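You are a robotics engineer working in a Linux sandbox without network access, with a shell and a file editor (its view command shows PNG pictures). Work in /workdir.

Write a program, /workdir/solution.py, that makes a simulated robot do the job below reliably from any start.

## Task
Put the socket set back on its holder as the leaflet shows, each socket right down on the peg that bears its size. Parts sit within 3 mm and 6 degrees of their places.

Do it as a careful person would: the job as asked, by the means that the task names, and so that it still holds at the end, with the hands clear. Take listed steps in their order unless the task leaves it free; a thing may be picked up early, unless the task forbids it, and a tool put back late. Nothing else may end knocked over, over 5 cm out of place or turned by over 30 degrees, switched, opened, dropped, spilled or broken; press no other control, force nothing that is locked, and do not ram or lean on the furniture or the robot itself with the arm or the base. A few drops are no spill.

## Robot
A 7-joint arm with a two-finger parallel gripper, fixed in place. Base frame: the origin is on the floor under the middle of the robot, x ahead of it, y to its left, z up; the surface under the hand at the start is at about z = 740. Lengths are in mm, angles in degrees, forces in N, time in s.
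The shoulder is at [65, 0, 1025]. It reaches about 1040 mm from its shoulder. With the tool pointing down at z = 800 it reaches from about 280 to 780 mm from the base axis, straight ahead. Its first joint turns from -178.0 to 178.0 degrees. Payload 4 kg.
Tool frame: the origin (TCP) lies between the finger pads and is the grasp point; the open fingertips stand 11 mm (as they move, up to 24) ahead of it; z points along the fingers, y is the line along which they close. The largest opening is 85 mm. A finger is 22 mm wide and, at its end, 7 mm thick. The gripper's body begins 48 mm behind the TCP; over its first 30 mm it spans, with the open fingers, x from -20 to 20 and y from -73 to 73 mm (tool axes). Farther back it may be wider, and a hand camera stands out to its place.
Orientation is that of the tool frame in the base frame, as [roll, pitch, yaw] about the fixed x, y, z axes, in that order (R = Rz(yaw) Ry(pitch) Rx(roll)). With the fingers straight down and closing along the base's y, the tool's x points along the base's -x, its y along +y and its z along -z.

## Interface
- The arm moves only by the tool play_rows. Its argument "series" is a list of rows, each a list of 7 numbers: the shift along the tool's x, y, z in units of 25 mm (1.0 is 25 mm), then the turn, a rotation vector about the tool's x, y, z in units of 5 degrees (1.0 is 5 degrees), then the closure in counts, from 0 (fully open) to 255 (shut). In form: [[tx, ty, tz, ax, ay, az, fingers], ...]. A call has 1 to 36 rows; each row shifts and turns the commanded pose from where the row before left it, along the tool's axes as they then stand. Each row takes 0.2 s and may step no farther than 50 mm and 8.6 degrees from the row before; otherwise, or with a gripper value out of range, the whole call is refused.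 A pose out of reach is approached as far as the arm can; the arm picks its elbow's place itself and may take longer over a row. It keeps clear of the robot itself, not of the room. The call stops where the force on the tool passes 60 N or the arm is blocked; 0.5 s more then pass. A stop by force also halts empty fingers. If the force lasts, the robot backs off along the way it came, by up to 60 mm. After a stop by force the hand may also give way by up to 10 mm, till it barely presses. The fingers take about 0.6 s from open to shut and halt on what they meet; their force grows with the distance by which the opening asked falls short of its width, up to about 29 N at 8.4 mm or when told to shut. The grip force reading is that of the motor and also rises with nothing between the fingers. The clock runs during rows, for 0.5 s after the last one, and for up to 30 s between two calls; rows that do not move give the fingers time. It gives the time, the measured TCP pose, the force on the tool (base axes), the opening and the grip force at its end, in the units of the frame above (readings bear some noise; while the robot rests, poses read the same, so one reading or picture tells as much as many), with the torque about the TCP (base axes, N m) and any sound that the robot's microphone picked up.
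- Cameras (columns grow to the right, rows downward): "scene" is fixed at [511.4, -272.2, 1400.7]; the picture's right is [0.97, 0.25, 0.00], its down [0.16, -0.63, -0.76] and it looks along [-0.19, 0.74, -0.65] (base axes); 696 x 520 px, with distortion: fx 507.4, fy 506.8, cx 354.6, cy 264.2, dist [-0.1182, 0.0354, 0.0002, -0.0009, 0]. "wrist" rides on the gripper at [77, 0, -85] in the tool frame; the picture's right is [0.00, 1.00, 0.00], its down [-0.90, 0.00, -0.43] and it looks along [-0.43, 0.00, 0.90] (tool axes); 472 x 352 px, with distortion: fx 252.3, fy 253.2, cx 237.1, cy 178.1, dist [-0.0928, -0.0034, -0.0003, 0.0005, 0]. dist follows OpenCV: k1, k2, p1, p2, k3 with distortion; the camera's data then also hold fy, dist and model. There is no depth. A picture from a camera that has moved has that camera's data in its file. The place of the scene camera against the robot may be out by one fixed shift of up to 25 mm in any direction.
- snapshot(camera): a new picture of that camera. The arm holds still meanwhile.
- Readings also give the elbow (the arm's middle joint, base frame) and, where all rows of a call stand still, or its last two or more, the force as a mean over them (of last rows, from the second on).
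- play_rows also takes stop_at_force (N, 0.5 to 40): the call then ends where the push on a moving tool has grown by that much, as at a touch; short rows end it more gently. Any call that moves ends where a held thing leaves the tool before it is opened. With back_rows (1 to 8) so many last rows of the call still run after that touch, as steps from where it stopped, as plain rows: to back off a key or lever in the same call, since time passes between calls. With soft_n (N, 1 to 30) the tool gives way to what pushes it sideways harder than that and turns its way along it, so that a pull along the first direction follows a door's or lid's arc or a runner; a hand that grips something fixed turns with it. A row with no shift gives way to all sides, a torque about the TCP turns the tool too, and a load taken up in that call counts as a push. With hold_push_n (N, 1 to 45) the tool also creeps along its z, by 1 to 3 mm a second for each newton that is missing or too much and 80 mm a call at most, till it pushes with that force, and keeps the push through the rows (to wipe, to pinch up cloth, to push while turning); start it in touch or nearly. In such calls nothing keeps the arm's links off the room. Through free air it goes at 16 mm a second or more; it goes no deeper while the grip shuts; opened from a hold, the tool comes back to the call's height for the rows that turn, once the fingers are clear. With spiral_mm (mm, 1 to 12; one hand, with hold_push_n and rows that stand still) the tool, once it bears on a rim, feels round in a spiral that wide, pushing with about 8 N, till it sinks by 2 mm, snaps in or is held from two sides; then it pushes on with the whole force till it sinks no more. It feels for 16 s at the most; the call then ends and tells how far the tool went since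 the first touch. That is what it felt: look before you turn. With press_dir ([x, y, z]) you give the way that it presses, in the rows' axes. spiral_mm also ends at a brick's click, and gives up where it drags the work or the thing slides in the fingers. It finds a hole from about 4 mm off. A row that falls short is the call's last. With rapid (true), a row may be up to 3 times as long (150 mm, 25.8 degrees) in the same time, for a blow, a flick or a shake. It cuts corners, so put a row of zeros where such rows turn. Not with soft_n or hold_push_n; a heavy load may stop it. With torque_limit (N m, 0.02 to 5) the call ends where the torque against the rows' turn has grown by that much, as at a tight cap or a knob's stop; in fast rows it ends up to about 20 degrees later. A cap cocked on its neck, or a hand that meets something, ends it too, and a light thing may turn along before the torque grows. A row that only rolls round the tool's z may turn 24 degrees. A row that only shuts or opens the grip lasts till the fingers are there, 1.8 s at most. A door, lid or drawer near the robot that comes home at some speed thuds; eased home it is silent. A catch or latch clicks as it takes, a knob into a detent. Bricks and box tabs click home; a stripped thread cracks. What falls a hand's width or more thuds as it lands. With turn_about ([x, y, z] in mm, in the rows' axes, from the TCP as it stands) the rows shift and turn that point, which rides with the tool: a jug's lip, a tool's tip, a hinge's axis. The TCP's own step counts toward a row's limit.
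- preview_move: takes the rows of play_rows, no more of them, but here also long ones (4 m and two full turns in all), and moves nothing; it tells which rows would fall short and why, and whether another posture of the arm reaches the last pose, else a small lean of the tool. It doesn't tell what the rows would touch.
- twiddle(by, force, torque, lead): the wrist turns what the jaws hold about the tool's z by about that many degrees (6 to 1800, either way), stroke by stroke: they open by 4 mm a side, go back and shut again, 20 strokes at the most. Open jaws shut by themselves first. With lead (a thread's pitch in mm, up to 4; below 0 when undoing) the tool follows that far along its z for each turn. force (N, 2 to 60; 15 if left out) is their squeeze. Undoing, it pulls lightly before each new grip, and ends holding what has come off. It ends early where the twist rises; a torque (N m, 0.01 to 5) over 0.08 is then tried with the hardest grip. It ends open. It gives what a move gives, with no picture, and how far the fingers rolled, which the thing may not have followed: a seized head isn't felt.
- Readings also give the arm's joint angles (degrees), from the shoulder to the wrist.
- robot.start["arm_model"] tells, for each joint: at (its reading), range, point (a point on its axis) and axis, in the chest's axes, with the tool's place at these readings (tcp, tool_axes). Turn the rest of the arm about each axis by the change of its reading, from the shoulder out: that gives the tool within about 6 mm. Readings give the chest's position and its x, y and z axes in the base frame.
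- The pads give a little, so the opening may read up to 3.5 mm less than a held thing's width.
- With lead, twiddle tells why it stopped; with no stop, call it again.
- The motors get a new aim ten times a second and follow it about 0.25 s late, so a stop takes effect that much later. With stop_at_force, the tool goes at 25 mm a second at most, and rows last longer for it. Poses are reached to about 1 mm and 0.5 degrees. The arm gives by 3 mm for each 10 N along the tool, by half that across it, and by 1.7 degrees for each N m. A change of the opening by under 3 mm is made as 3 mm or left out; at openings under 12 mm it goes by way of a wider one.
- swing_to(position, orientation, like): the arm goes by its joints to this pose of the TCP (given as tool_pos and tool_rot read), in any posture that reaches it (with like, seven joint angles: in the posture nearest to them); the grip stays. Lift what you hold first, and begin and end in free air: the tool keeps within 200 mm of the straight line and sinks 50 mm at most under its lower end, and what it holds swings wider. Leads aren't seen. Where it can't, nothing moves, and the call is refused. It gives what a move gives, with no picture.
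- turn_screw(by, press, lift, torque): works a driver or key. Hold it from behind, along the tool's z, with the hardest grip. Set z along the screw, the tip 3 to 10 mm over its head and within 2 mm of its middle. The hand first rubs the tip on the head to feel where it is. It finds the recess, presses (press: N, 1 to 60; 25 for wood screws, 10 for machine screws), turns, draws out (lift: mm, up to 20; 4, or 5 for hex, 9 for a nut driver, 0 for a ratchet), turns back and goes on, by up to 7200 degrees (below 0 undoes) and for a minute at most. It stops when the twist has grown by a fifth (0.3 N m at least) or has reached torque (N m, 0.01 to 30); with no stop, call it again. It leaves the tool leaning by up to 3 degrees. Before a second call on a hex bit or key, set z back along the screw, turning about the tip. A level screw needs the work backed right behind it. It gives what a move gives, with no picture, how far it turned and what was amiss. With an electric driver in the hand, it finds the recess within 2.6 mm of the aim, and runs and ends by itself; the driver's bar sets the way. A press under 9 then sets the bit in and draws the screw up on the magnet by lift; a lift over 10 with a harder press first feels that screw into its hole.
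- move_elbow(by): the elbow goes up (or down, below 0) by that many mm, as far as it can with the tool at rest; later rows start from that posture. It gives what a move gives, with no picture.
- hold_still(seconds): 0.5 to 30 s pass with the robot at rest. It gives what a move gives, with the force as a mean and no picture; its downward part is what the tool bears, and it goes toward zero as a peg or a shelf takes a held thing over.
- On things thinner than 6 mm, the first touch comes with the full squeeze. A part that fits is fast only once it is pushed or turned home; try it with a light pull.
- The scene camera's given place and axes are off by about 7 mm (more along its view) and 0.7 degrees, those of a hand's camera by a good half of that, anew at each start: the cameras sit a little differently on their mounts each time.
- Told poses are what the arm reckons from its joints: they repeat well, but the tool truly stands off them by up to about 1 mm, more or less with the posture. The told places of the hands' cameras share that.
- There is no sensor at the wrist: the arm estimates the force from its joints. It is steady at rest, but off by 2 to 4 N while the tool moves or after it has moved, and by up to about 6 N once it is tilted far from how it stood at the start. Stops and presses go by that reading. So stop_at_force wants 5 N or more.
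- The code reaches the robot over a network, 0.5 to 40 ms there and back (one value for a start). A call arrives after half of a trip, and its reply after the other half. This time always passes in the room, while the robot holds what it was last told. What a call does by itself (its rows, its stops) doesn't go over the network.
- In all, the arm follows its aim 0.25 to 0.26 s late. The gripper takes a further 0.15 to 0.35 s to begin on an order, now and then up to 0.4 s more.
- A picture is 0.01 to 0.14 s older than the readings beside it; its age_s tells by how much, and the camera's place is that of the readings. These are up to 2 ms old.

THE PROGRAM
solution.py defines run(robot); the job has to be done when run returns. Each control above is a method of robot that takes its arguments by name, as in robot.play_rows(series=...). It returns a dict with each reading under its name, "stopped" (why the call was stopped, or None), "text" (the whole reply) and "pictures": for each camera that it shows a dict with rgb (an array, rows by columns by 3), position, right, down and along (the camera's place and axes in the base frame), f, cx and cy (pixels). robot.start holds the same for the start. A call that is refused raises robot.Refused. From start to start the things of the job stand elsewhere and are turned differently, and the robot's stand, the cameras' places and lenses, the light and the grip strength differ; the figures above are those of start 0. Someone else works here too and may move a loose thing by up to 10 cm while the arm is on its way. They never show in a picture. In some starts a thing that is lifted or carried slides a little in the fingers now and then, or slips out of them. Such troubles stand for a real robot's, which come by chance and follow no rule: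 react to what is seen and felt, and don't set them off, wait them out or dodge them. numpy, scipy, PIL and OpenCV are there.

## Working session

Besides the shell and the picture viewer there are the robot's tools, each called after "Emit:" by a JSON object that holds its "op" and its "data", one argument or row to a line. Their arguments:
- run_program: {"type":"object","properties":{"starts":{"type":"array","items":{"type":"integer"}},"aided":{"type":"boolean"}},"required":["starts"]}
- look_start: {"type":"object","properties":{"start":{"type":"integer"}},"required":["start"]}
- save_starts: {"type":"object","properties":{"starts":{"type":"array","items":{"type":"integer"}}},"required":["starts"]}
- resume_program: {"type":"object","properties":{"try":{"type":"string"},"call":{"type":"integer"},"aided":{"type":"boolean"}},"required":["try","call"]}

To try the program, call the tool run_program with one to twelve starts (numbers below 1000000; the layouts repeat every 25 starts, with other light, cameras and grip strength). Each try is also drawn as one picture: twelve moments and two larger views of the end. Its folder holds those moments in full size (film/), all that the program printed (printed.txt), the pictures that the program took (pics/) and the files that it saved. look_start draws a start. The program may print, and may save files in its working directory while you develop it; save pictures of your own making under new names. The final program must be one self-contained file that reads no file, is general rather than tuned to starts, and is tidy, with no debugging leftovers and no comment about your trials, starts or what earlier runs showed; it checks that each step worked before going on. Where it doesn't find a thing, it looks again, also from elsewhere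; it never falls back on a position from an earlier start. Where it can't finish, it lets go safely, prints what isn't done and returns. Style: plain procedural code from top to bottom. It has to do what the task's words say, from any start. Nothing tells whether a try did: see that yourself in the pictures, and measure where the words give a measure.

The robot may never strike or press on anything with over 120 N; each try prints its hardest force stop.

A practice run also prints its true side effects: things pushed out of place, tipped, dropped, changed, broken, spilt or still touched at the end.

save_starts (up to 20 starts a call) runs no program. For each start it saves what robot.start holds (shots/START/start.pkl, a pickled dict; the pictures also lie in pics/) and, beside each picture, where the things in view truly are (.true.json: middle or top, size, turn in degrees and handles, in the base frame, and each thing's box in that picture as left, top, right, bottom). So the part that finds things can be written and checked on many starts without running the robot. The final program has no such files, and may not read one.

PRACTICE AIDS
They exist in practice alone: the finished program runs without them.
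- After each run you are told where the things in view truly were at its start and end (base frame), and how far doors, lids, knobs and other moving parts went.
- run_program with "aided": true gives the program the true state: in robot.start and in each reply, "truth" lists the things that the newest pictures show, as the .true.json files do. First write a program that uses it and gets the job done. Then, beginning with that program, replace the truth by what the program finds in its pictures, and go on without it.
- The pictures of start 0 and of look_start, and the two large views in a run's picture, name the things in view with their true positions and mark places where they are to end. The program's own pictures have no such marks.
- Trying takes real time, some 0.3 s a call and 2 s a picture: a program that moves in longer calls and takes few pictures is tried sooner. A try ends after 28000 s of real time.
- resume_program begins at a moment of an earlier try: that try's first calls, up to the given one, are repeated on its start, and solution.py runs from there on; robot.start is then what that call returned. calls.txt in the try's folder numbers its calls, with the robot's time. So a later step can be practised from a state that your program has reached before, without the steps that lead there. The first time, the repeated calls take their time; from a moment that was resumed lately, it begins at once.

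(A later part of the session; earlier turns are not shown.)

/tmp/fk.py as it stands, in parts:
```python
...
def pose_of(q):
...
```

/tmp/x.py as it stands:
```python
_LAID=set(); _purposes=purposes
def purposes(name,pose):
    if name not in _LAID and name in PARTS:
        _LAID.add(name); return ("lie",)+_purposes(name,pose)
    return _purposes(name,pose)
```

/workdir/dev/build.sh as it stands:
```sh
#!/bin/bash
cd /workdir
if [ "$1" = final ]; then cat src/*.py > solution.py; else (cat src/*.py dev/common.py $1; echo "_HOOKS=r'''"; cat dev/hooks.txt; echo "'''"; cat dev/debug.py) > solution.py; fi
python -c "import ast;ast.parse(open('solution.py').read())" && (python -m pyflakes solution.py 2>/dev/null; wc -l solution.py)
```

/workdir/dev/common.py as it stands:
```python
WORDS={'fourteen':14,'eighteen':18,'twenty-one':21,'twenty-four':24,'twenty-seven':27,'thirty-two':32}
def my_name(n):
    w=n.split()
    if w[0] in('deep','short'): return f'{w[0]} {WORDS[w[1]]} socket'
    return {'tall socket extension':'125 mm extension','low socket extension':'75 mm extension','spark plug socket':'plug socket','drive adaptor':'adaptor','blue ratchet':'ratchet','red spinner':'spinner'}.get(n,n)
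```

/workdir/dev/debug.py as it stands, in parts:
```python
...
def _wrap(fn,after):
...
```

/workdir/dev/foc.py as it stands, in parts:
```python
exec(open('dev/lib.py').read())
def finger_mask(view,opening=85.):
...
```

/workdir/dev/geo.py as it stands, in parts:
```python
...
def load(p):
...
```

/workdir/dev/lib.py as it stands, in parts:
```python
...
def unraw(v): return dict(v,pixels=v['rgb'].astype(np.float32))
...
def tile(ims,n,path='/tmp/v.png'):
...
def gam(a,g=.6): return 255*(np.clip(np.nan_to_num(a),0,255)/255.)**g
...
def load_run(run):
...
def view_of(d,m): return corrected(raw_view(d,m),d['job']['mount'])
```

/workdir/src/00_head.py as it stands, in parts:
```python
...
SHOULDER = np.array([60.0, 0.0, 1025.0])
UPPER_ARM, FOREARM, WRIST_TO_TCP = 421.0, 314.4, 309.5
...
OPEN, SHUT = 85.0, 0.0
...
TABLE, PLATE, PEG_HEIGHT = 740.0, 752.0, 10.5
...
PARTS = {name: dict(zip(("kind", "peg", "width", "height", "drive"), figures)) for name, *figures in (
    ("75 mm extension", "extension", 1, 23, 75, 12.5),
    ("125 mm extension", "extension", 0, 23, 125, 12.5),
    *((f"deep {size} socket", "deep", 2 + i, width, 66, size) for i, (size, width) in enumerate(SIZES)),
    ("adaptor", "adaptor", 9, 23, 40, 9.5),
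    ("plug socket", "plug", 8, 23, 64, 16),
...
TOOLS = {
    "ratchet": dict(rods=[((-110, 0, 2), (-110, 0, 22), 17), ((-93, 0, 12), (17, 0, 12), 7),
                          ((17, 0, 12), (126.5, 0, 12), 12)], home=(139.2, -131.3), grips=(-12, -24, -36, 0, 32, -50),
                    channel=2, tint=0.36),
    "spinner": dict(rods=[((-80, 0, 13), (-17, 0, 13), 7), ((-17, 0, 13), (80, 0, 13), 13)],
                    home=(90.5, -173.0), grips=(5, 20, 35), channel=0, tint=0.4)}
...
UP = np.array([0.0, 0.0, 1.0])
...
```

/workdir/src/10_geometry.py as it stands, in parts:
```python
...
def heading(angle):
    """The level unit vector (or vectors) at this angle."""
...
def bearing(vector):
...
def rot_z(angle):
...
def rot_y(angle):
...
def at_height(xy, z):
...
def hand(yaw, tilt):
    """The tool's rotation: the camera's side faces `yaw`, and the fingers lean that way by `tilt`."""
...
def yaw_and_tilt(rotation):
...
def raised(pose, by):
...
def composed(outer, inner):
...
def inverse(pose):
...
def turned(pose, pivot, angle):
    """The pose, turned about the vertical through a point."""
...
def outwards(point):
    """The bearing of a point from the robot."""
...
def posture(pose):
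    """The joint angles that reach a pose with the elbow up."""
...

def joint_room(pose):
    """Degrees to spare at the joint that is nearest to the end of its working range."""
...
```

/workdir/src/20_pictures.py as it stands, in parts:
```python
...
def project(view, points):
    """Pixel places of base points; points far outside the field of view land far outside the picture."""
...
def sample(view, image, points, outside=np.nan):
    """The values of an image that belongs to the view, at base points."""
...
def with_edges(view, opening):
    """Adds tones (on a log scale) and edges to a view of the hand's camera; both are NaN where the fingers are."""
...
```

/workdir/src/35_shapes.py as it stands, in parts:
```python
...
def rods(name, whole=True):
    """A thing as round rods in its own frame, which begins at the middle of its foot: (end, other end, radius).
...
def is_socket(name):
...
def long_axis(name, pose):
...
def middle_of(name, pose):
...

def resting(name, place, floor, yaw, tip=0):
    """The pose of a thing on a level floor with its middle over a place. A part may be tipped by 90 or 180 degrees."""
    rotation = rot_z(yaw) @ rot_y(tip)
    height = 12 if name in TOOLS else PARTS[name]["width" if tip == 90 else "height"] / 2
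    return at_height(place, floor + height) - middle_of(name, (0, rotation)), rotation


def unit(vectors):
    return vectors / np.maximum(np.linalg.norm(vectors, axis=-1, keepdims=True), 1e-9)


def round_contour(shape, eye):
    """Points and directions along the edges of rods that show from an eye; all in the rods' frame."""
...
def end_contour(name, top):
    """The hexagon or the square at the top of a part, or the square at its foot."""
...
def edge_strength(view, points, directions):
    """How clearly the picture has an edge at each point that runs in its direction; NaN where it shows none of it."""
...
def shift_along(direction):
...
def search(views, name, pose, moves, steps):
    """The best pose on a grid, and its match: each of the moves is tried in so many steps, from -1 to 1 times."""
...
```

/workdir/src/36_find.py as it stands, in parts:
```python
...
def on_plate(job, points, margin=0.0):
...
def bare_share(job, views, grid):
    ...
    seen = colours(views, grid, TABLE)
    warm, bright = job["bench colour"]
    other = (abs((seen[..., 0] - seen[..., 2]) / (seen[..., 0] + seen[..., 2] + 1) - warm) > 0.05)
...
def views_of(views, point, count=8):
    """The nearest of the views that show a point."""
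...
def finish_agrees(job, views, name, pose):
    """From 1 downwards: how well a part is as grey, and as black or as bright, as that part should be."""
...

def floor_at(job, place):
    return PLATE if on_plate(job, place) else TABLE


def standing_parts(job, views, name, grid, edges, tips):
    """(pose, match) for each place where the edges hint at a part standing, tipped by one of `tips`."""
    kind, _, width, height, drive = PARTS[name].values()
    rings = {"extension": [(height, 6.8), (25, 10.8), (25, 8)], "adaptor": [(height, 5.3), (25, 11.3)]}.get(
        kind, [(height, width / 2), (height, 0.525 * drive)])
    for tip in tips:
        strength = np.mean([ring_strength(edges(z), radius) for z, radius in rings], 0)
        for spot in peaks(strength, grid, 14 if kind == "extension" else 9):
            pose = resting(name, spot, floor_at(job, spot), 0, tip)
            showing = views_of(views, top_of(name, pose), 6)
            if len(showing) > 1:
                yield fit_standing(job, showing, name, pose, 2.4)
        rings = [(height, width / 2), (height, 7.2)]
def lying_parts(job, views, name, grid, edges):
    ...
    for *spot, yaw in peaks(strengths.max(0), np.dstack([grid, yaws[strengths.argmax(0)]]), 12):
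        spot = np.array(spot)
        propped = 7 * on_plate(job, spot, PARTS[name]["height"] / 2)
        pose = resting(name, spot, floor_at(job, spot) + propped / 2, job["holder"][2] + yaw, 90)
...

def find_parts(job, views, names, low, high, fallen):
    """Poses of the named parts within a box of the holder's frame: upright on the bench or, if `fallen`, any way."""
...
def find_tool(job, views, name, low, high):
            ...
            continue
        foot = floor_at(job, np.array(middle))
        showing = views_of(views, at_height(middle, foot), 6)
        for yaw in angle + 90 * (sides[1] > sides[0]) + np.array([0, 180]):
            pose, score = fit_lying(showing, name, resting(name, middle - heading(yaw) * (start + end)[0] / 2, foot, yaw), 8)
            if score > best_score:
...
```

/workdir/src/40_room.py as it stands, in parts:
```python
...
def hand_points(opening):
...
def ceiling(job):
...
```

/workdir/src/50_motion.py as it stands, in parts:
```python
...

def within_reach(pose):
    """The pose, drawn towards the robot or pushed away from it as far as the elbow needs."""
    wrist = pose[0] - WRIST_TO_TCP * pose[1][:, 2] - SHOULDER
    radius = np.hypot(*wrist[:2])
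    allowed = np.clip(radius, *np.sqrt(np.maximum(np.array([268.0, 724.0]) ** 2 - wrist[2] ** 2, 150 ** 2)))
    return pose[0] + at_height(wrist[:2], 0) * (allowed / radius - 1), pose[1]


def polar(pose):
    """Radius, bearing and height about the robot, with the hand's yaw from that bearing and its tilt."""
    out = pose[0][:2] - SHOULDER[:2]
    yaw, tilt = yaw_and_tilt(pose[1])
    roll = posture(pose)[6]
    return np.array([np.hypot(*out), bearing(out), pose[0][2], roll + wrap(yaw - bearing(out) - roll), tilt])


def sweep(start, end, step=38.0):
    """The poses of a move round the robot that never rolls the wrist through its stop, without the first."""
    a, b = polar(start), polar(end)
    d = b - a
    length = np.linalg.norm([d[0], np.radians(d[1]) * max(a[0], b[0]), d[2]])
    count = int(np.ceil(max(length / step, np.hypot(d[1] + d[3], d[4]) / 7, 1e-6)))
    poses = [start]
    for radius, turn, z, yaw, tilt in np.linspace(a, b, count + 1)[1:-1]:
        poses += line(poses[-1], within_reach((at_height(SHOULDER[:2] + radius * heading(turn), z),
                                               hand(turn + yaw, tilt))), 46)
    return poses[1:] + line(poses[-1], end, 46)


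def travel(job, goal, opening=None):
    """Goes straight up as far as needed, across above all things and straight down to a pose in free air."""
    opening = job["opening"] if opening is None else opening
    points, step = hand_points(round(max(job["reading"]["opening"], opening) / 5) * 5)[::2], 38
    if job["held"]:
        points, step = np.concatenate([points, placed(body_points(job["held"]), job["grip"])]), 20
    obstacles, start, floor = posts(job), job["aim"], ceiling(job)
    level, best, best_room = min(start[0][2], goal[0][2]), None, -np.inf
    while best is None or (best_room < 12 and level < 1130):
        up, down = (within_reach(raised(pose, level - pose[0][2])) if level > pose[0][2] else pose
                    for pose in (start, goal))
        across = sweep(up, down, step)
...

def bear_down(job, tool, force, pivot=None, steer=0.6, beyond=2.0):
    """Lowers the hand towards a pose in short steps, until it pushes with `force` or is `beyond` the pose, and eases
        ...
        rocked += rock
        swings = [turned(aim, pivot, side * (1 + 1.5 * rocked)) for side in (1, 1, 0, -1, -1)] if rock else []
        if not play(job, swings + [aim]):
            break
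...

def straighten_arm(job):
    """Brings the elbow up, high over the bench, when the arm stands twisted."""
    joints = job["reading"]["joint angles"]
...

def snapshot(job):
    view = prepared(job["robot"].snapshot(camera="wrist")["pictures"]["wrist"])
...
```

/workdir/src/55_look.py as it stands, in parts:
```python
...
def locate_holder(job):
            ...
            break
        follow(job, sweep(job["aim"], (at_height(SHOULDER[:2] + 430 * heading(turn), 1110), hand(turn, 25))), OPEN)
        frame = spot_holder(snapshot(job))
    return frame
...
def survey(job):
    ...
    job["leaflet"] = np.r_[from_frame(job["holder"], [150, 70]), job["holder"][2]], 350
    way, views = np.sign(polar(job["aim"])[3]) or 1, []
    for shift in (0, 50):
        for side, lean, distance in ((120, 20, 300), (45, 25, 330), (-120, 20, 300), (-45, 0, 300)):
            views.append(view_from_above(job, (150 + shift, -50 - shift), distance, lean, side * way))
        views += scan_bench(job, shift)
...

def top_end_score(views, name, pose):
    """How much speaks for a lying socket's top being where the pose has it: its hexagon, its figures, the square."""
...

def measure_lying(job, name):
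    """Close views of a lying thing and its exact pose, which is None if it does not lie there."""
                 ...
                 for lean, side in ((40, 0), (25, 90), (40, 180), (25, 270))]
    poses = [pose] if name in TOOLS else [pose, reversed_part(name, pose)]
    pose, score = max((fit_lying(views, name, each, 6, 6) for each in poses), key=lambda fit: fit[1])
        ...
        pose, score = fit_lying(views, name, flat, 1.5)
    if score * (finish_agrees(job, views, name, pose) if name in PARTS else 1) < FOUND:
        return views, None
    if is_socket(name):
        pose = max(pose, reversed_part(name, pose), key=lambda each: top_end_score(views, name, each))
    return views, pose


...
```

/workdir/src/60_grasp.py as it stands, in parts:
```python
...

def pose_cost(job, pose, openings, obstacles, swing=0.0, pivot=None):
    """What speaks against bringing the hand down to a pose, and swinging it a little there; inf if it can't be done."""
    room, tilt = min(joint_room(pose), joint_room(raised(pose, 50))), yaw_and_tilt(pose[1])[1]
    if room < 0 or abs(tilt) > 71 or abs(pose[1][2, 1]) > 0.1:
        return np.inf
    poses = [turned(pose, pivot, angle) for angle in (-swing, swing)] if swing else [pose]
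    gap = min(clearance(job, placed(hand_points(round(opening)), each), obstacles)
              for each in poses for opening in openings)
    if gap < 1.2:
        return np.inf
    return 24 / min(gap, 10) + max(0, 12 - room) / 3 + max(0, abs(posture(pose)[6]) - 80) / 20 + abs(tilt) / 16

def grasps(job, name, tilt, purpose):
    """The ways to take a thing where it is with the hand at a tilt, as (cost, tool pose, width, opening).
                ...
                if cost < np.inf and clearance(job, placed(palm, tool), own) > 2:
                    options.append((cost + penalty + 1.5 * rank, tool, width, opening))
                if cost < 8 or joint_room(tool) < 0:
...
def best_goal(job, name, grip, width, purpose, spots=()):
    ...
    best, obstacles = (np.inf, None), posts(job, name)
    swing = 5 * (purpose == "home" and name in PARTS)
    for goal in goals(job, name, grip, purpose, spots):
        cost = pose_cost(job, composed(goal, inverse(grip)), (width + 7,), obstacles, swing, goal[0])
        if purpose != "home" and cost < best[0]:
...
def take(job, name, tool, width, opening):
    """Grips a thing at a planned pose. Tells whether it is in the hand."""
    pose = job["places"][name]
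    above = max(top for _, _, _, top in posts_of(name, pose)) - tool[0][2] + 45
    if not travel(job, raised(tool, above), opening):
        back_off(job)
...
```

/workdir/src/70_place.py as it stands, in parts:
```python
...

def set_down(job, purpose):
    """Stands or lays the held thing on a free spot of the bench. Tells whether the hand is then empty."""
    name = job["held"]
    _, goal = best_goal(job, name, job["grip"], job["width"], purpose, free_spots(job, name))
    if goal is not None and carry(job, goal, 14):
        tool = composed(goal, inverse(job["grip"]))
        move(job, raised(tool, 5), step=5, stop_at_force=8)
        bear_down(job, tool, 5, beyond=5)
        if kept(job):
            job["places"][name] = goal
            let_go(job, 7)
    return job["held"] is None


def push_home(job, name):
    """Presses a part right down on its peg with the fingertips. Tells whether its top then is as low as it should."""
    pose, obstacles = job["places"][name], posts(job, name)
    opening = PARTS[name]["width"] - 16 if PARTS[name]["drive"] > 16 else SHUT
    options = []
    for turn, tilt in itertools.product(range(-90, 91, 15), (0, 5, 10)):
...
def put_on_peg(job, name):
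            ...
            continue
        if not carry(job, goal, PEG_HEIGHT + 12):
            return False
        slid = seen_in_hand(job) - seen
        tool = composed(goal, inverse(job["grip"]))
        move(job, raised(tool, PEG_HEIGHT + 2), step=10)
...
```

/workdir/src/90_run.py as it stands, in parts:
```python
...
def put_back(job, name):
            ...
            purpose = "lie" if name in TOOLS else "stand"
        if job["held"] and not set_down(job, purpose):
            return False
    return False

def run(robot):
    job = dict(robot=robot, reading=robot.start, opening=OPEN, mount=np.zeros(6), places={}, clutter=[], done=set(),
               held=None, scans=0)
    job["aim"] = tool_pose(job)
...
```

```bash
cd /workdir && cut -c1-175 runs/017_start5/log.txt | grep "FIND\|NONE\|CALL\|ratchet\|spinner" | awk '!s[substr($0,index($0,"]")+1,48)]++' | head -70; echo; grep -h "measure .* axis -\?[0-9]*/-\?[0-9] " runs/017_start*/log.txt | cut -d']' -f2- | awk '!s[$2 $3 $4]++' | cut -c1-140
```

```text
[63|131]   CALL play_rows 22 None [-1.5, 0.2, -0.8] at [135.0, 519.0, 902.0] open 85.3 ['heard: thud']
[109|238]   CALL play_rows 36 None [-1.1, 0.0, 1.4] at [554.0, 309.0, 884.0] open 85.3 ['heard: thud, thud']
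[574|907]   CALL play_rows 18 None [-2.3, 1.3, 2.5] at [156.0, 598.0, 889.0] open 85.3 ['heard: thud']
[598|974]   CALL play_rows 21 None [-1.7, -0.2, 0.6] at [334.0, 144.0, 888.0] open 85.3 ['heard: thud']
[622|1042]   CALL play_rows 19 None [-1.6, -0.8, 0.5] at [345.0, 663.0, 889.0] open 84.8 ['heard: thud']
[985|1725]   CALL play_rows 18 None [-2.4, 1.4, 0.3] at [368.0, 220.0, 888.0] open 85.3 ['heard: thud']
[1183|2108]   CALL play_rows 35 None [-4.5, 1.3, 2.5] at [174.0, 513.0, 922.0] open 85.3 ['heard: thud']
[1249|2218]   CALL play_rows 3 stopped in row 3: the held thing left the tool; the commanded pose is now the measured one [-2.7, 0.0, -0.2] at [438.0, 373.0, 813.0] open 26.5 
[1257|2228] measure_lying ratchet off home [22.4, -86.4] z 742.3 yaw 5.3
[1257|2228] measure ratchet 3 views [235.0, 362.0, 754.0] axis -40/3 
[1264|2241]   CALL play_rows 21 stopped in row 5: the held thing left the tool; the commanded pose is now the measured one [-2.3, 0.7, 2.3] at [208.0, 384.0, 856.0] open 0.0 [
[1316|2292]   FIND 75 mm extension NONE true ([-65.0, 658.0, 750.0], -166.0, 96)
[1316|2292]   FIND 125 mm extension [117.0, 598.0, 752.0] axis 164/0 true ([-181.0, 783.0, 10.0], 80.0, 92)
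[1316|2292]   FIND deep 24 socket [102.0, 588.0, 757.0] axis -17/0 true ([101.0, 590.0, 757.0], -107.0, 90)
[1316|2292]   FIND deep 27 socket [459.0, 537.0, 759.0] axis 105/0 true ([458.0, 536.0, 759.0], 16.0, 90)
[1316|2292]   FIND deep 32 socket [258.0, 459.0, 783.0] axis 9/4 true ([260.0, 459.0, 774.0], 99.0, 90)
[1316|2292]   FIND short 18 socket [-145.0, 663.0, 753.0] axis 44/0 true ([613.0, 232.0, 753.0], 90.0, 90)
[1316|2292]   FIND short 27 socket [560.0, 144.0, 759.0] axis 0/90 true ([559.0, 144.0, 759.0], 169.0, 0)
[1316|2292]   FIND ratchet [229.0, 368.0, 752.0] axis -40/0 true None
[1322|2331] measure_lying ratchet off home [14.2, -86.3] z 741.7 yaw 5.1
[1322|2331] measure ratchet 3 views [229.0, 368.0, 754.0] axis -40/3 
[1324|2332] plan_grasp home NONE
[1345|2379] measure_lying ratchet off home [301.4, 87.4] z 736.8 yaw -105.1
[1345|2379] measure ratchet 3 views [556.0, 287.0, 749.0] axis -150/-0 
[1369|2414] measure_lying ratchet off home [301.3, 85.5] z 736.6 yaw -105.0
[1369|2414] measure ratchet 3 views [554.0, 285.0, 749.0] axis -150/-0 
[1393|2450] measure_lying ratchet off home [301.8, 87.6] z 740.0 yaw -104.4
[1393|2450] measure ratchet 3 views [556.0, 287.0, 752.0] axis -149/0 
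[1416|2485] measure_lying ratchet off home [300.2, 86.4] z 740.0 yaw -104.8
[1416|2485] measure ratchet 3 views [554.0, 287.0, 752.0] axis -150/0 
[1438|2518] measure_lying ratchet off home [301.0, 86.5] z 736.8 yaw -105.1
[1438|2518] measure ratchet 3 views [555.0, 286.0, 749.0] axis -150/-0 
[1461|2553] measure_lying ratchet off home [300.7, 86.7] z 737.2 yaw -104.7
[1461|2553] measure ratchet 3 views [555.0, 287.0, 749.0] axis -150/-0 
[1486|2589] measure_lying ratchet off home [300.9, 86.6] z 739.2 yaw -104.6
[1486|2589] measure ratchet 3 views [555.0, 286.0, 751.0] axis -150/-2 
[1502|2615] put_back ratchet False
[1508|2622] measure_lying spinner off home [76.6, -116.8] z 740.0 yaw 173.3
[1508|2622] measure spinner 3 views [189.0, 307.0, 752.0] axis 128/0 
[1530|2656] measure_lying spinner off home [-265.5, -96.2] z 740.0 yaw 145.4
[1530|2656] measure spinner 3 views [-39.0, 563.0, 752.0] axis 100/0 
[1586|2709]   FIND 125 mm extension [-64.0, 662.0, 752.0] axis -164/0 true ([-181.0, 783.0, 10.0], 80.0, 92)
[1604|2756] measure_lying spinner off home [-177.2, -95.7] z 740.0 yaw -159.9
[1604|2756] measure spinner 3 views [24.0, 501.0, 752.0] axis 155/0 
[1614|2774] put_back spinner False
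[1615|2774]   CALL play_rows 20 None [-1.5, 0.1, 2.1] at [19.0, 503.0, 860.0] open 85.3 ['heard: thud']

 measure 125 mm extension 4 views [412.0, 460.0, 750.0] axis -6/-2 true-est [-0.1, 0.9, 0.2] yaw 27 tilt 92
 measure deep 14 socket 4 views [337.0, 287.0, 750.0] axis 166/-1 true-est [-0.0, 0.4, 1.1] yaw 1 tilt 90
 measure deep 24 socket 4 views [412.0, 334.0, 755.0] axis 163/-1 true-est [0.1, 0.5, 2.0] yaw 1 tilt 90
 measure deep 27 socket 4 views [380.0, 313.0, 756.0] axis -47/-1 true-est [0.8, 1.5, 2.5] yaw 2 tilt 90
 measure deep 32 socket 4 views [388.0, 333.0, 762.0] axis -16/0 true-est [-0.7, -0.4, 0.0] yaw 0 tilt 90
 measure short 21 socket 4 views [647.0, -225.0, 754.0] axis -112/-3 true-est [0.2, 0.6, 1.1] yaw 9 tilt 90
 measure short 27 socket 4 views [602.0, -225.0, 759.0] axis -113/-1 true-est [0.6, 0.1, -0.2] yaw -1 tilt 90
 measure short 32 socket 4 views [608.0, -212.0, 761.0] axis -111/-0 true-est [0.8, 0.2, 0.5] yaw -0 tilt 90
 measure ratchet 3 views [373.0, 30.0, 750.0] axis -92/-1 
 measure spinner 3 views [312.0, 17.0, 752.0] axis 97/0 
 measure short 14 socket 4 views [595.0, 264.0, 751.0] axis 87/0 true-est [0.7, 0.6, 0.0] yaw -1 tilt 90
```

```bash
cd /workdir && python - <<'E'
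def sub(p,a,b,n=1):
    s=open(p).read(); assert s.count(a)>=1,(p,a[:50]); open(p,'w').write(s.replace(a,b))
def cut(p,start,end,new):
    s=open(p).read(); i=s.index(start); j=s.index(end,i) if end else len(s); open(p,'w').write(s[:i]+new+s[j:])
p='src/10_geometry.py'
sub(p,'''def joint_room(pose):''','''def pose_of(joints):
    """The pose that joint angles give."""
    upper_arm = rot_z(joints[0]) @ rot_y(joints[1])
    forearm = upper_arm @ rot_z(-joints[2]) @ rot_y(joints[3])
    tool = forearm @ rot_z(-joints[4]) @ rot_y(joints[5]) @ rot_z(180 - joints[6])
    return SHOULDER + UPPER_ARM * upper_arm[:, 2] + FOREARM * forearm[:, 2] + WRIST_TO_TCP * tool[:, 2], tool


def joint_room(pose):''')
p='src/50_motion.py'
cut(p,'def within_reach(pose):','def bear_down','''def within_reach(pose):
    """The pose, drawn towards the robot or pushed away from it as far as the elbow and the wrist need."""
    wrist = pose[0] - WRIST_TO_TCP * pose[1][:, 2] - SHOULDER
    radius = np.hypot(*wrist[:2])
    allowed = np.clip(radius, *np.sqrt(np.maximum(np.array([268.0, 724.0]) ** 2 - wrist[2] ** 2, 150 ** 2)))
    joints = posture((pose[0] + at_height(wrist[:2], 0) * (allowed / radius - 1), pose[1]))
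    joints[5] = min(joints[5], 112.9)
    return pose_of(joints)


def column(pose, rise):
    """A pose and those straight above it, as far as the arm can keep to that."""
    return [pose] + [within_reach(raised(pose, by)) for by in np.linspace(0, rise, 1 + int(np.ceil(rise / 40)))[1:]]


def through(corners, step):
    """The poses of straight moves from corner to corner, without the first."""
    return [pose for a, b in itertools.pairwise(corners) for pose in line(a, b, step)]


def swing(job, goal, like):
    """Goes by the joints to a pose in free air, in the posture given. Tells whether the hand came there."""
    try:
        job["reading"] = job["robot"].swing_to(
            position=goal[0].tolist(), like=like.tolist(),
            orientation=Rotation.from_matrix(goal[1]).as_euler("xyz", degrees=True).tolist())
    except job["robot"].Refused:
        return False
    job["aim"] = tool_pose(job) if job["reading"]["stopped"] else goal
    return not job["reading"]["stopped"]


def joint_steps(start, end, step):
    """Postures from one to another, at most `step` apart in each joint, without the first."""
    return np.linspace(start, end, 2 + int(abs(end - start).max() / step))[1:]


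def route(job, goal, opening):
    """The columns of poses over the hand and over a goal, high enough to swing from the one to the other."""
    points = hand_points(round(max(job["reading"]["opening"], opening) / 5) * 5)[::2]
    if job["held"]:
        points = np.concatenate([points, placed(body_points(job["held"]), job["grip"])])
    obstacles, start, floor = posts(job), job["aim"], ceiling(job)
    twist = job["reading"]["joint angles"] - posture(start)
    level, best, best_room = min(start[0][2], goal[0][2]), None, -np.inf
    while best is None or (best_room < 12 and level < 1130):
        up, down = (column(pose, max(0.0, level - pose[0][2])) for pose in (start, goal))
        across = [up[-1], *map(pose_of, joint_steps(posture(up[-1]) + twist, posture(down[-1]), 4))]
        room = min(min(clearance(job, spots, obstacles), spots[:, 2].min() - floor + 14)
                   for spots in (placed(points, pose) for pose in across))
        if room > best_room + 1:
            best, best_room = (up, down), room
        level += np.clip(14 - room, 10, 40)
    return best


def travel(job, goal, opening=None):
    """Goes straight up as far as needed, across above all things and straight down to a pose in free air.

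    The way across is made by the joints, which keeps the elbow up and the wrist away from its stops.
    """
    opening = job["opening"] if opening is None else opening
    up, down = route(job, goal, opening)
    step = 20 if job["held"] else 38
    if len(up) > 1 or opening != job["opening"]:
        if not follow(job, through(up, step) or up, opening):
            return False
    for joints in joint_steps(np.array(job["reading"]["joint angles"]), posture(down[-1]), 50):
        if not swing(job, pose_of(joints), joints):
            return False
    return len(down) == 1 or follow(job, through(down[::-1], step))


def back_off(job, by=70.0):
    """Goes straight up, as far as the arm can of that."""
    follow(job, through(column(job["aim"], by), 20))


''')
cut(p,'def straighten_arm(job):','def snapshot','''def look_out(job, turn):
    """Brings the hand high over the bench at a bearing from the robot, with the elbow up."""
    if job["aim"][0][2] < 1085:
        back_off(job, 1090 - job["aim"][0][2])
    goal = at_height(SHOULDER[:2] + 430 * heading(turn), 1110), hand(turn, 25)
    swing(job, goal, posture(goal))


''')
p='src/55_look.py'
sub(p,'''        follow(job, sweep(job["aim"], (at_height(SHOULDER[:2] + 430 * heading(turn), 1110), hand(turn, 25))), OPEN)
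''','''        look_out(job, turn)
''')
sub(p,'''    straighten_arm(job)
''','''    look_out(job, outwards(job["aim"][0]))
''')
sub(p,'''    way, views = np.sign(polar(job["aim"])[3]) or 1, []
''','''    views = []
''')
sub(p,'''((120, 20, 300), (45, 25, 330), (-120, 20, 300), (-45, 0, 300))''','''((45, 25, 330), (120, 20, 300), (-120, 20, 300), (-45, 0, 300))''')
sub(p,"lean, side * way))","lean, side))")
p='src/35_shapes.py'
cut(p,'def resting(','def unit(','''def resting(name, place, floor, yaw, tip=0):
    """The pose of a thing on a level floor with its middle over a place. A part may be tipped by 90 or 180 degrees;
    a lying extension sags onto the end of its shank."""
    if tip == 90 and PARTS[name]["kind"] == "extension":
        (_, knee, thick), (_, end, thin) = rods(name, False)
        tip += bearing([end[2] - knee[2], thick - thin])
    rotation = rot_z(yaw) @ rot_y(tip)
    return (at_height(place - middle_of(name, (0, rotation))[:2], floor - (body_points(name) @ rotation[2]).min()),
            rotation)


''')
E
grep -n "polar\|sweep\|straighten" src/*.py dev/hooks.txt; cat > /tmp/ly.py <<'E'
exec(open('dev/lib.py').read())
# collect close views of lying parts with truth
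import os
cases=[]
for run in sys.argv[1:]:
    d=load_run(run); seen=set()
    for l in open(f'runs/{run}/log.txt'):
        if ' measure ' in l and ' 4 views' in l:
            call=int(l[1:l.index('|')]); name=l.split('measure ')[1].split(' 4 views')[0]
            ms=[m for m in d['meta'] if m['call']<=call][-4:]; t=ms[-1]['truth'].get(name) or ms[-2]['truth'].get(name)
            if not t or not 60<t['tilt']<120 or name not in PARTS: continue
            key=(name,tuple(np.round(np.array(t['centre'])/8)))
            if key in seen: continue
            seen.add(key); cases.append(dict(run=run,name=name,truth=t,start=ms[0]['places'][name],views=[dict(v,pixels=None,tones=None,edges=None,opening=m['reading']['opening']) for m in ms for v in [view_of(d,m)]],job={k:d['job'][k] for k in('holder','bench colour')}))
            print(run,name,t['centre'],t['yaw'],t['tilt'],round(bearing(long_axis(name,cases[-1]['start']))))
print(t)
pickle.dump(cases,open('cache/lying.pkl','wb'))
E
python /tmp/ly.py 017_start3 017_start5
```

```text
017_start3 125 mm extension [412.0, 461.0, 750.0] 112.0 92 -7
017_start3 deep 14 socket [337.0, 287.0, 751.0] 76.0 90 166
017_start3 deep 24 socket [412.0, 335.0, 757.0] -107.0 90 163
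017_start3 deep 27 socket [381.0, 315.0, 759.0] -136.0 90 -46
017_start3 deep 32 socket [387.0, 333.0, 762.0] -106.0 90 -16
017_start3 short 21 socket [647.0, -224.0, 755.0] 159.0 90 -111
017_start3 short 27 socket [603.0, -225.0, 759.0] -23.0 90 -113
017_start3 short 32 socket [609.0, -212.0, 762.0] -21.0 90 -111
017_start5 125 mm extension [451.0, 203.0, 750.0] -153.0 92 118
017_start5 deep 14 socket [595.0, 265.0, 751.0] 177.0 90 -94
017_start5 deep 14 socket [598.0, 265.0, 751.0] -4.0 90 86
017_start5 short 14 socket [596.0, 265.0, 751.0] -4.0 90 86
017_start5 short 27 socket [558.0, 289.0, 759.0] 31.0 90 -60
{'name': 'short twenty-seven socket', 'centre': [558.0, 289.0, 759.0], 'size': [38.0, 38.0, 38.0], 'yaw': 31.0, 'tilt': 90, 'foot_top_z': [737.0, 781.0]}
```

```bash
cd /workdir && cat > dev/ed.py <<'E'
def sub(p,a,b):
    p='/workdir/src/'+p; s=open(p).read(); assert s.count(a)==1,(p,s.count(a),a[:60]); open(p,'w').write(s.replace(a,b))
def cut(p,start,end,new):
    p='/workdir/src/'+p; s=open(p).read(); i=s.index(start); j=s.index(end,i) if end else len(s); open(p,'w').write(s[:i]+new+s[j:])
E
python - <<'E'
exec(open('/workdir/dev/ed.py').read())
cut('36_find.py','def floor_at(','def standing_parts(','''def floor_at(job, place):
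    return np.where(on_plate(job, place), PLATE, TABLE)


def settle_lying(job, views, name, place, yaw, reach):
    """The pose and the match of a thing that lies near a place: flat, unless the plate or its pegs prop it up."""
    flat, score = fit_lying(views, name, resting(name, place, floor_at(job, place), yaw, 90 * (name in PARTS)), reach)
    if not on_plate(job, placed(body_points(name), flat)).any():
        return flat, score
    propped, propped_score = fit_lying(views, name, raised(flat, 4), 4, 7)
    body = placed(body_points(name), propped)
    sunk = (floor_at(job, body) - body[:, 2]).max()
    return (propped, propped_score) if sunk < 3 and propped_score > 1.1 * score else (flat, score)


''')
cut('36_find.py','''        spot = np.array(spot)
        propped = 7''','def find_parts(','''        showing = views_of(views, at_height(spot, PLATE), 6)
        if len(showing) > 1:
            pose, score = settle_lying(job, showing, name, np.array(spot), job["holder"][2] + yaw, 5)
            yield pose, score * finish_agrees(job, showing, name, pose)


''')
sub('36_find.py','''        foot = floor_at(job, np.array(middle))
        showing = views_of(views, at_height(middle, foot), 6)
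''','''        showing = views_of(views, at_height(middle, PLATE), 6)
''')
sub('36_find.py','''fit_lying(showing, name, resting(name, middle - heading(yaw) * (start + end)[0] / 2, foot, yaw), 8)''','''settle_lying(job, showing, name, middle - heading(yaw) * (start + end)[0] / 2, yaw, 8)''')
cut('55_look.py','''    poses = [pose] if name in TOOLS else''','''    if score * (finish''','''    pose, score = max((settle_lying(job, views, name, middle[:2], bearing(along) + turn, 6)
                       for turn in ((0,) if name in TOOLS else (0, 180))), key=lambda fit: fit[1])
''')
# planning margins, failed grips
sub('60_grasp.py','''def pose_cost(job, pose, openings, obstacles, swing=0.0, pivot=None):
    """What speaks against bringing the hand down to a pose, and swinging it a little there; inf if it can't be done."""
    room, tilt = min(joint_room(pose), joint_room(raised(pose, 50))), yaw_and_tilt(pose[1])[1]
    if room < 0 or abs(tilt) > 71 or abs(pose[1][2, 1]) > 0.1:
        return np.inf
    poses = [turned(pose, pivot, angle) for angle in (-swing, swing)] if swing else [pose]
''','''def pose_cost(job, pose, openings, obstacles, rock=0.0, pivot=None):
    """What speaks against bringing the hand down to a pose, and rocking it a little there; inf if it can't be done.

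    The margins are wider while a grip is planned than once the thing is in the hand.
    """
    slack = 2.0 if job["held"] else 0.0
    room, tilt = min(joint_room(pose), joint_room(raised(pose, 50))), yaw_and_tilt(pose[1])[1]
    if room < -slack or abs(tilt) > 71 + slack or abs(pose[1][2, 1]) > 0.1:
        return np.inf
    poses = [turned(pose, pivot, angle) for angle in (-rock, rock)] if rock else [pose]
''')
sub('60_grasp.py',"    if gap < 1.2:\n","    if gap < 1.2 - slack / 2:\n")
sub('60_grasp.py','''    swing = 5 * (purpose''','''    rock = 5 * (purpose''')
sub('60_grasp.py',"obstacles, swing, goal[0])","obstacles, rock, goal[0])")
sub('60_grasp.py','''                    options.append((cost + penalty + 1.5 * rank, tool, width, opening))''','''                    options.append((cost + penalty + 1.5 * rank + 8 * tried_before(job, tool), tool, width, opening))''')
sub('60_grasp.py','''def grasps(job''','''def tried_before(job, tool):
    """How often the hand has gone for a thing in much this pose."""
    return sum(np.linalg.norm(tool[0] - other[0]) < 10 and np.trace(tool[1].T @ other[1]) > 2.85
               for other in job["tried"])


def grasps(job''')
sub('60_grasp.py','''    pose = job["places"][name]
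    above = max(''','''    pose = job["places"][name]
    job["tried"].append(tool)
    above = max(''')
sub('50_motion.py',"swings = [turned(aim","rocking = [turned(aim")
sub('50_motion.py',"swings + [aim]","rocking + [aim]")
cut('70_place.py','def set_down(','def push_home(','''def set_down(job, purpose):
    """Stands or lays the held thing on a free spot of the bench, or else puts it back where it was taken."""
    name = job["held"]
    _, free = best_goal(job, name, job["grip"], job["width"], purpose, free_spots(job, name))
    for goal in filter(None, (free, composed(job["tried"][-1], job["grip"]))):
        if job["held"] and carry(job, goal, 14):
            tool = composed(goal, inverse(job["grip"]))
            move(job, raised(tool, 5), step=5, stop_at_force=8)
            bear_down(job, tool, 5, beyond=5)
            break
    else:
        if job["held"]:
            move(job, raised(job["aim"], TABLE - job["aim"][0][2]), step=12, stop_at_force=7)
    if job["held"] and kept(job):
        job["places"][name] = composed(tool_pose(job), job["grip"])
        let_go(job, 7)


''')
sub('70_place.py','''        if not carry(job, goal, PEG_HEIGHT + 12):
            return False
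        slid = seen_in_hand(job) - seen
''','''        if not carry(job, goal, PEG_HEIGHT + 12) or abs(seen_in_hand(job) - seen) > 2.5:
            return False
''')
sub('90_run.py','''        if job["held"] and not set_down(job, purpose):
            return False
''','''        if job["held"]:
            set_down(job, purpose)
''')
sub('90_run.py',"held=None, scans=0)","held=None, tried=[], scans=0)")
E
sed -i "s/_wrap('set_down',lambda j,a,k,r:f\"{a\[0\]} {r} q/_wrap('set_down',lambda j,a,k,r:f\"{a[0]} q/" dev/hooks.txt
cat >> dev/hooks.txt <<'E'
_wrap('swing',lambda j,a,k,r:None if r and abs(j['reading']['joint angles']-a[1]).max()<12 else f"SWING {r} like {_f(a[1],0)} q {_f(j['reading']['joint angles'],0)}")
_wrap('travel',lambda j,a,k,r:None if r else f"TRAVEL FAILED goal {_f(posture(a[0]),0)} q {_f(j['reading']['joint angles'],0)}")
E
grep -h seen_in_hand runs/017_start*/log.txt | awk '{printf "%s ",$3}'; echo
cat > /tmp/e.py <<'E'
exec(open('dev/lib.py').read())
C=pickle.load(open('cache/lying.pkl','rb')); ims=[]
for c in C:
    n=c['name']; views=[with_edges(unraw(v),v['opening']) for v in c['views']]; st=c['start']
    p,s=max((settle_lying(c['job'],views,n,middle_of(n,st)[:2],bearing(long_axis(n,st))+t,6) for t in(0,180)),key=lambda f:f[1])
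    if long_axis(n,p)@long_axis(n,st)<0: p=reversed_part(n,p)
    print(n,f'{s:.2f}',c['truth']['centre']-middle_of(n,p),round(finish_agrees(c['job'],views,n,p),2), np.round([top_end_score(views,n,q) for q in(p,reversed_part(n,p))],2) if is_socket(n) else '')
    if is_socket(n) and len(ims)<32:
      for v in views:
        x,y=project(v,middle_of(n,p)); ims.append(cv2.resize(gam(cv2.getRectSubPix(v['rgb'],(140,140),(float(x),float(y))),.55),(168,168)))
tile(ims,8)
E
rm -f /tmp/v.png; python /tmp/e.py
```

```text
-0.3 -0.3 -0.0 -0.7 0.3 0.1 0.1 0.0 -0.1 -0.6 0.5 0.1 0.3 0.6 0.1 0.4 -0.7 1.0 0.7 0.3 0.0 0.3 0.7 0.7 0.3 1.0 1.3 0.4 0.6 -0.0 0.7 0.4 0.3 
125 mm extension 0.69 [-0.09  0.86 -0.23] 1.0 
deep 14 socket 0.96 [-0.09  0.78  0.  ] 1.0 [2.02 2.  ]
deep 24 socket 0.98 [-0.37 -0.17  0.  ] 1.0 [1.67 0.78]
deep 27 socket 0.82 [-0.92  1.27  0.  ] 1.0 [2.02 0.27]
deep 32 socket 0.27 [3.3  9.58 0.  ] 1.0 [0.13 0.41]
short 21 socket 0.66 [0.16 1.08 0.  ] 1.0 [1.81 1.25]
short 27 socket 0.72 [0.57 0.12 0.  ] 1.0 [2.15 0.1 ]
short 32 socket 0.69 [0.7  0.28 0.  ] 1.0 [2.31 0.07]
125 mm extension 0.56 [-0.06  0.82 -0.34] 1.0 
deep 14 socket 1.14 [0.2  0.92 0.  ] 1.0 [1.38 1.3 ]
deep 14 socket 1.09 [-0.64  0.88  0.  ] 1.0 [1.41 1.45]
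short 14 socket 0.67 [0.95 0.64 0.  ] 1.0 [1.47 1.5 ]
short 27 socket 0.54 [ 0.25 -0.35  0.  ] 1.0 [1.79 0.63]
```

View /tmp/v.png

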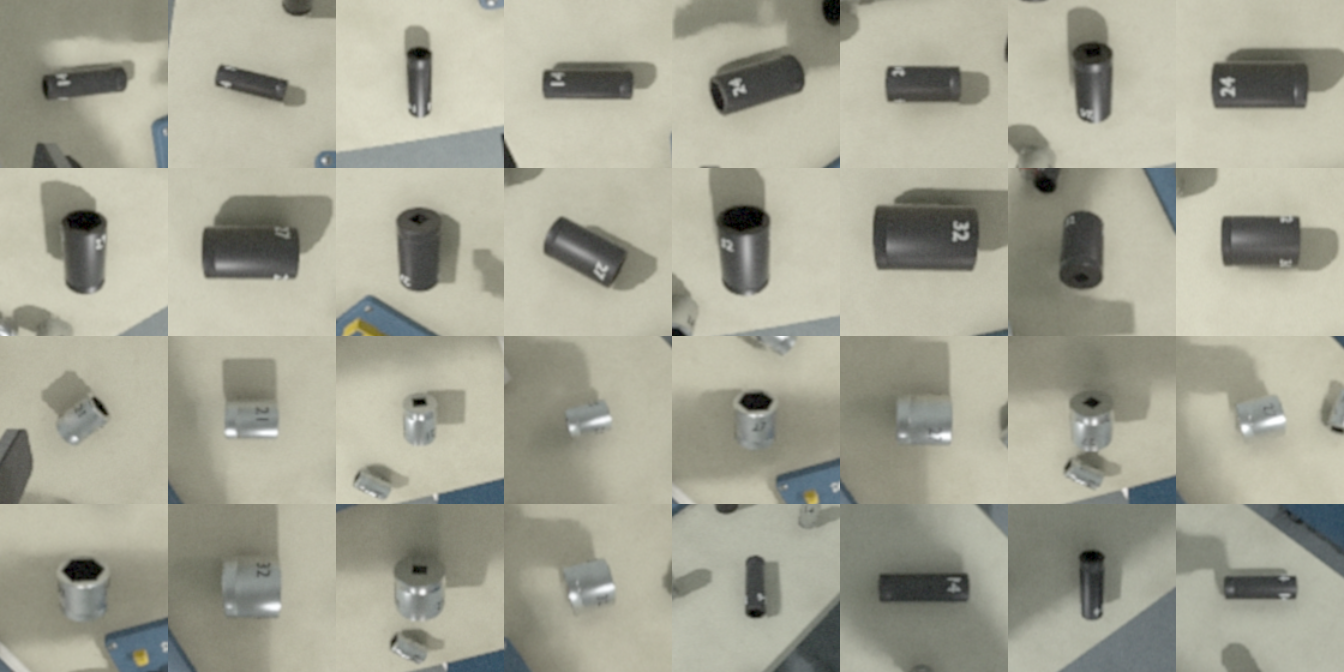

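```bash
cd /workdir && cat > /tmp/e2.py <<'E'
exec(open('dev/lib.py').read())
C=pickle.load(open('cache/lying.pkl','rb')); ims=[]
def marks(views,name,pose):
    kind,_,width,height,_=PARTS[name].values()
    normals=at_height(heading(np.arange(0,360,4.)),0)
    points=placed(width/2*normals[:,None]+np.linspace(3,height-3,60)[:,None]*UP,pose)
    out=[]
    for view in views:
        facing=normals@pose[1].T@unit(view['position']-middle_of(name,pose))>0.55
        tone=sample(view,view['tones'],points).mean(-1); tone[~facing]=np.nan
        out.append(tone-np.median(tone,1,keepdims=True))
    return np.array(out)
for c in C:
    n=c['name']
    if not is_socket(n): continue
    views=[with_edges(unraw(v),v['opening']) for v in c['views']]; st=c['start']
    p,s=max((settle_lying(c['job'],views,n,middle_of(n,st)[:2],bearing(long_axis(n,st))+t,6) for t in(0,180)),key=lambda f:f[1])
    if long_axis(n,p)@long_axis(n,st)<0: p=reversed_part(n,p)
    m=marks(views,n,p); m=np.roll(m,45,1) if np.isfinite(m[:,0]).any() else m
    ims.append(cv2.resize(np.vstack([128+200*x[15:75] for x in m]),None,fx=2,fy=2))
tile(ims,11)
E
rm -f /tmp/v.png; python /tmp/e2.py
```

```text
(no output)
```

View /tmp/v.png

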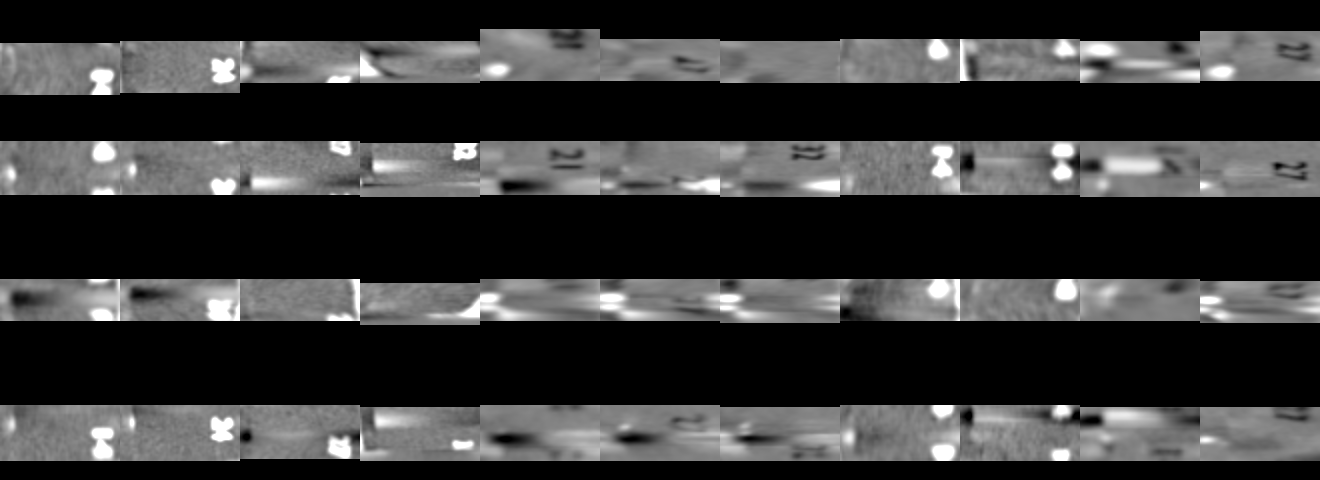

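```bash
cd /workdir && python - <<'E'
exec(open('/workdir/dev/ed.py').read())
cut('55_look.py','def top_end_score(','def measure_lying(','''def figures_score(views, name, pose):
    """How clearly a socket's size is written near its top, in white on black or in black on chrome."""
    kind, _, width, height, _ = PARTS[name].values()
    low, high, sign = (height - 15, height - 6, 1) if kind == "deep" else (height - 15.5, height - 7, -1)
    normals = at_height(heading(np.arange(0, 360, 4)), 0)
    bands = np.linspace([low - 6, low, high + 1], [low - 1.5, high, high + 3.5], 8, axis=1)
    points = placed(width / 2 * normals[:, None, None] + bands[..., None] * UP, pose)
    marks = []
    for view in views:
        below, on, above = sign * sample(view, view["tones"], points).mean((2, 3)).T
        facing = normals @ pose[1].T @ unit(view["position"] - middle_of(name, pose)) > 0.55
        marks.append(np.where(facing, np.clip(on - np.maximum(below, above), 0, 0.4), np.nan))
    marks = np.array(marks)[:, np.isfinite(marks).sum(0) > 1]
    return np.nanmedian(marks, 0).sum() if marks.size else 0.0


def ends_score(views, name, pose):
    """How clearly the hexagon and the square of a lying socket show at the ends where the pose has them."""
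    height, score = PARTS[name]["height"], 0.0
    for top in (True, False):
        points, directions = end_contour(name, top)
        turns = [pose[1] @ rot_z(turn) for turn in np.linspace(0, 60 if top else 90, 9)[1:]]
        facing = [view for view in views
                  if unit(view["position"] - placed(height * top * UP, pose)) @ pose[1][:, 2] * (2 * top - 1) > 0.3]
        score += max(sum(np.nan_to_num(edge_strength(view, placed(points, (pose[0], turn)), directions @ turn.T)).mean()
                         for view in facing) for turn in turns)
    return score


''')
sub('55_look.py','''        pose = max(pose, reversed_part(name, pose), key=lambda each: top_end_score(views, name, each))
''','''        pose = max(pose, reversed_part(name, pose),
                   key=lambda each: ends_score(views, name, each) + figures_score(views, name, each) / 2)
''')
E
sed -i 's/np.round(\[top_end_score(views,n,q) for q in(p,reversed_part(n,p))\],2)/np.round([f(views,n,q) for f in (ends_score,figures_score) for q in(p,reversed_part(n,p))],2)/' /tmp/e.py; python /tmp/e.py; dev/build.sh /tmp/x.py
```

```text
125 mm extension 0.69 [-0.09  0.86 -0.23] 1.0 
deep 14 socket 0.96 [-0.09  0.78  0.  ] 1.0 [2.02 2.   5.96 0.19]
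deep 24 socket 0.98 [-0.37 -0.17  0.  ] 1.0 [1.67 0.78 4.53 0.09]
deep 27 socket 0.82 [-0.92  1.27  0.  ] 1.0 [2.02 0.27 0.79 0.  ]
deep 32 socket 0.27 [3.3  9.58 0.  ] 1.0 [0.13 0.41 0.23 0.  ]
short 21 socket 0.66 [0.16 1.08 0.  ] 1.0 [1.81 1.25 2.17 0.05]
short 27 socket 0.72 [0.57 0.12 0.  ] 1.0 [2.15 0.1  0.52 0.02]
short 32 socket 0.69 [0.7  0.28 0.  ] 1.0 [2.31 0.07 0.29 0.01]
125 mm extension 0.56 [-0.06  0.82 -0.34] 1.0 
deep 14 socket 1.14 [0.2  0.92 0.  ] 1.0 [1.38 1.3  2.91 0.04]
deep 14 socket 1.09 [-0.64  0.88  0.  ] 1.0 [1.41 1.45 3.98 0.  ]
short 14 socket 0.67 [0.95 0.64 0.  ] 1.0 [1.47 1.5  0.59 0.22]
short 27 socket 0.54 [ 0.25 -0.35  0.  ] 1.0 [1.79 0.63 1.22 0.15]
1709 solution.py
```

```bash
cd /workdir && python - <<'E'
exec(open('/workdir/dev/ed.py').read())
sub('55_look.py','''    pose, score = max((settle_lying(job, views, name, middle[:2], bearing(along) + turn, 6)
''','''    rolled, _ = search(views, name, pose, [20 * shift_along(unit(np.cross(UP, along)))], 21)
    pose, score = max((settle_lying(job, views, name, middle_of(name, rolled)[:2], bearing(along) + turn, 6)
''')
E
cat > /tmp/x.py <<'E'
_LAID=set(); _purposes=purposes
def purposes(name,pose):
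    if name not in _LAID and name in PARTS:
        _LAID.add(name); return ("lie",)+_purposes(name,pose)
    return _purposes(name,pose)
def run(robot):
    job = dict(robot=robot, reading=robot.start, opening=OPEN, mount=np.zeros(6), places={}, clutter=[], done=set(),held=None, tried=[], scans=0)
    job["aim"] = tool_pose(job)
    if survey(job):
        for name in ['75 mm extension','125 mm extension','deep 18 socket','adaptor','plug socket','short 14 socket','short 18 socket','ratchet','spinner']:
            if put_back(job, name): job["done"].add(name)
    view_from_above(job, (150, -80), 330)
    print(job['done'])
E
dev/build.sh /tmp/x.py
```

```text
1718 solution.py
```

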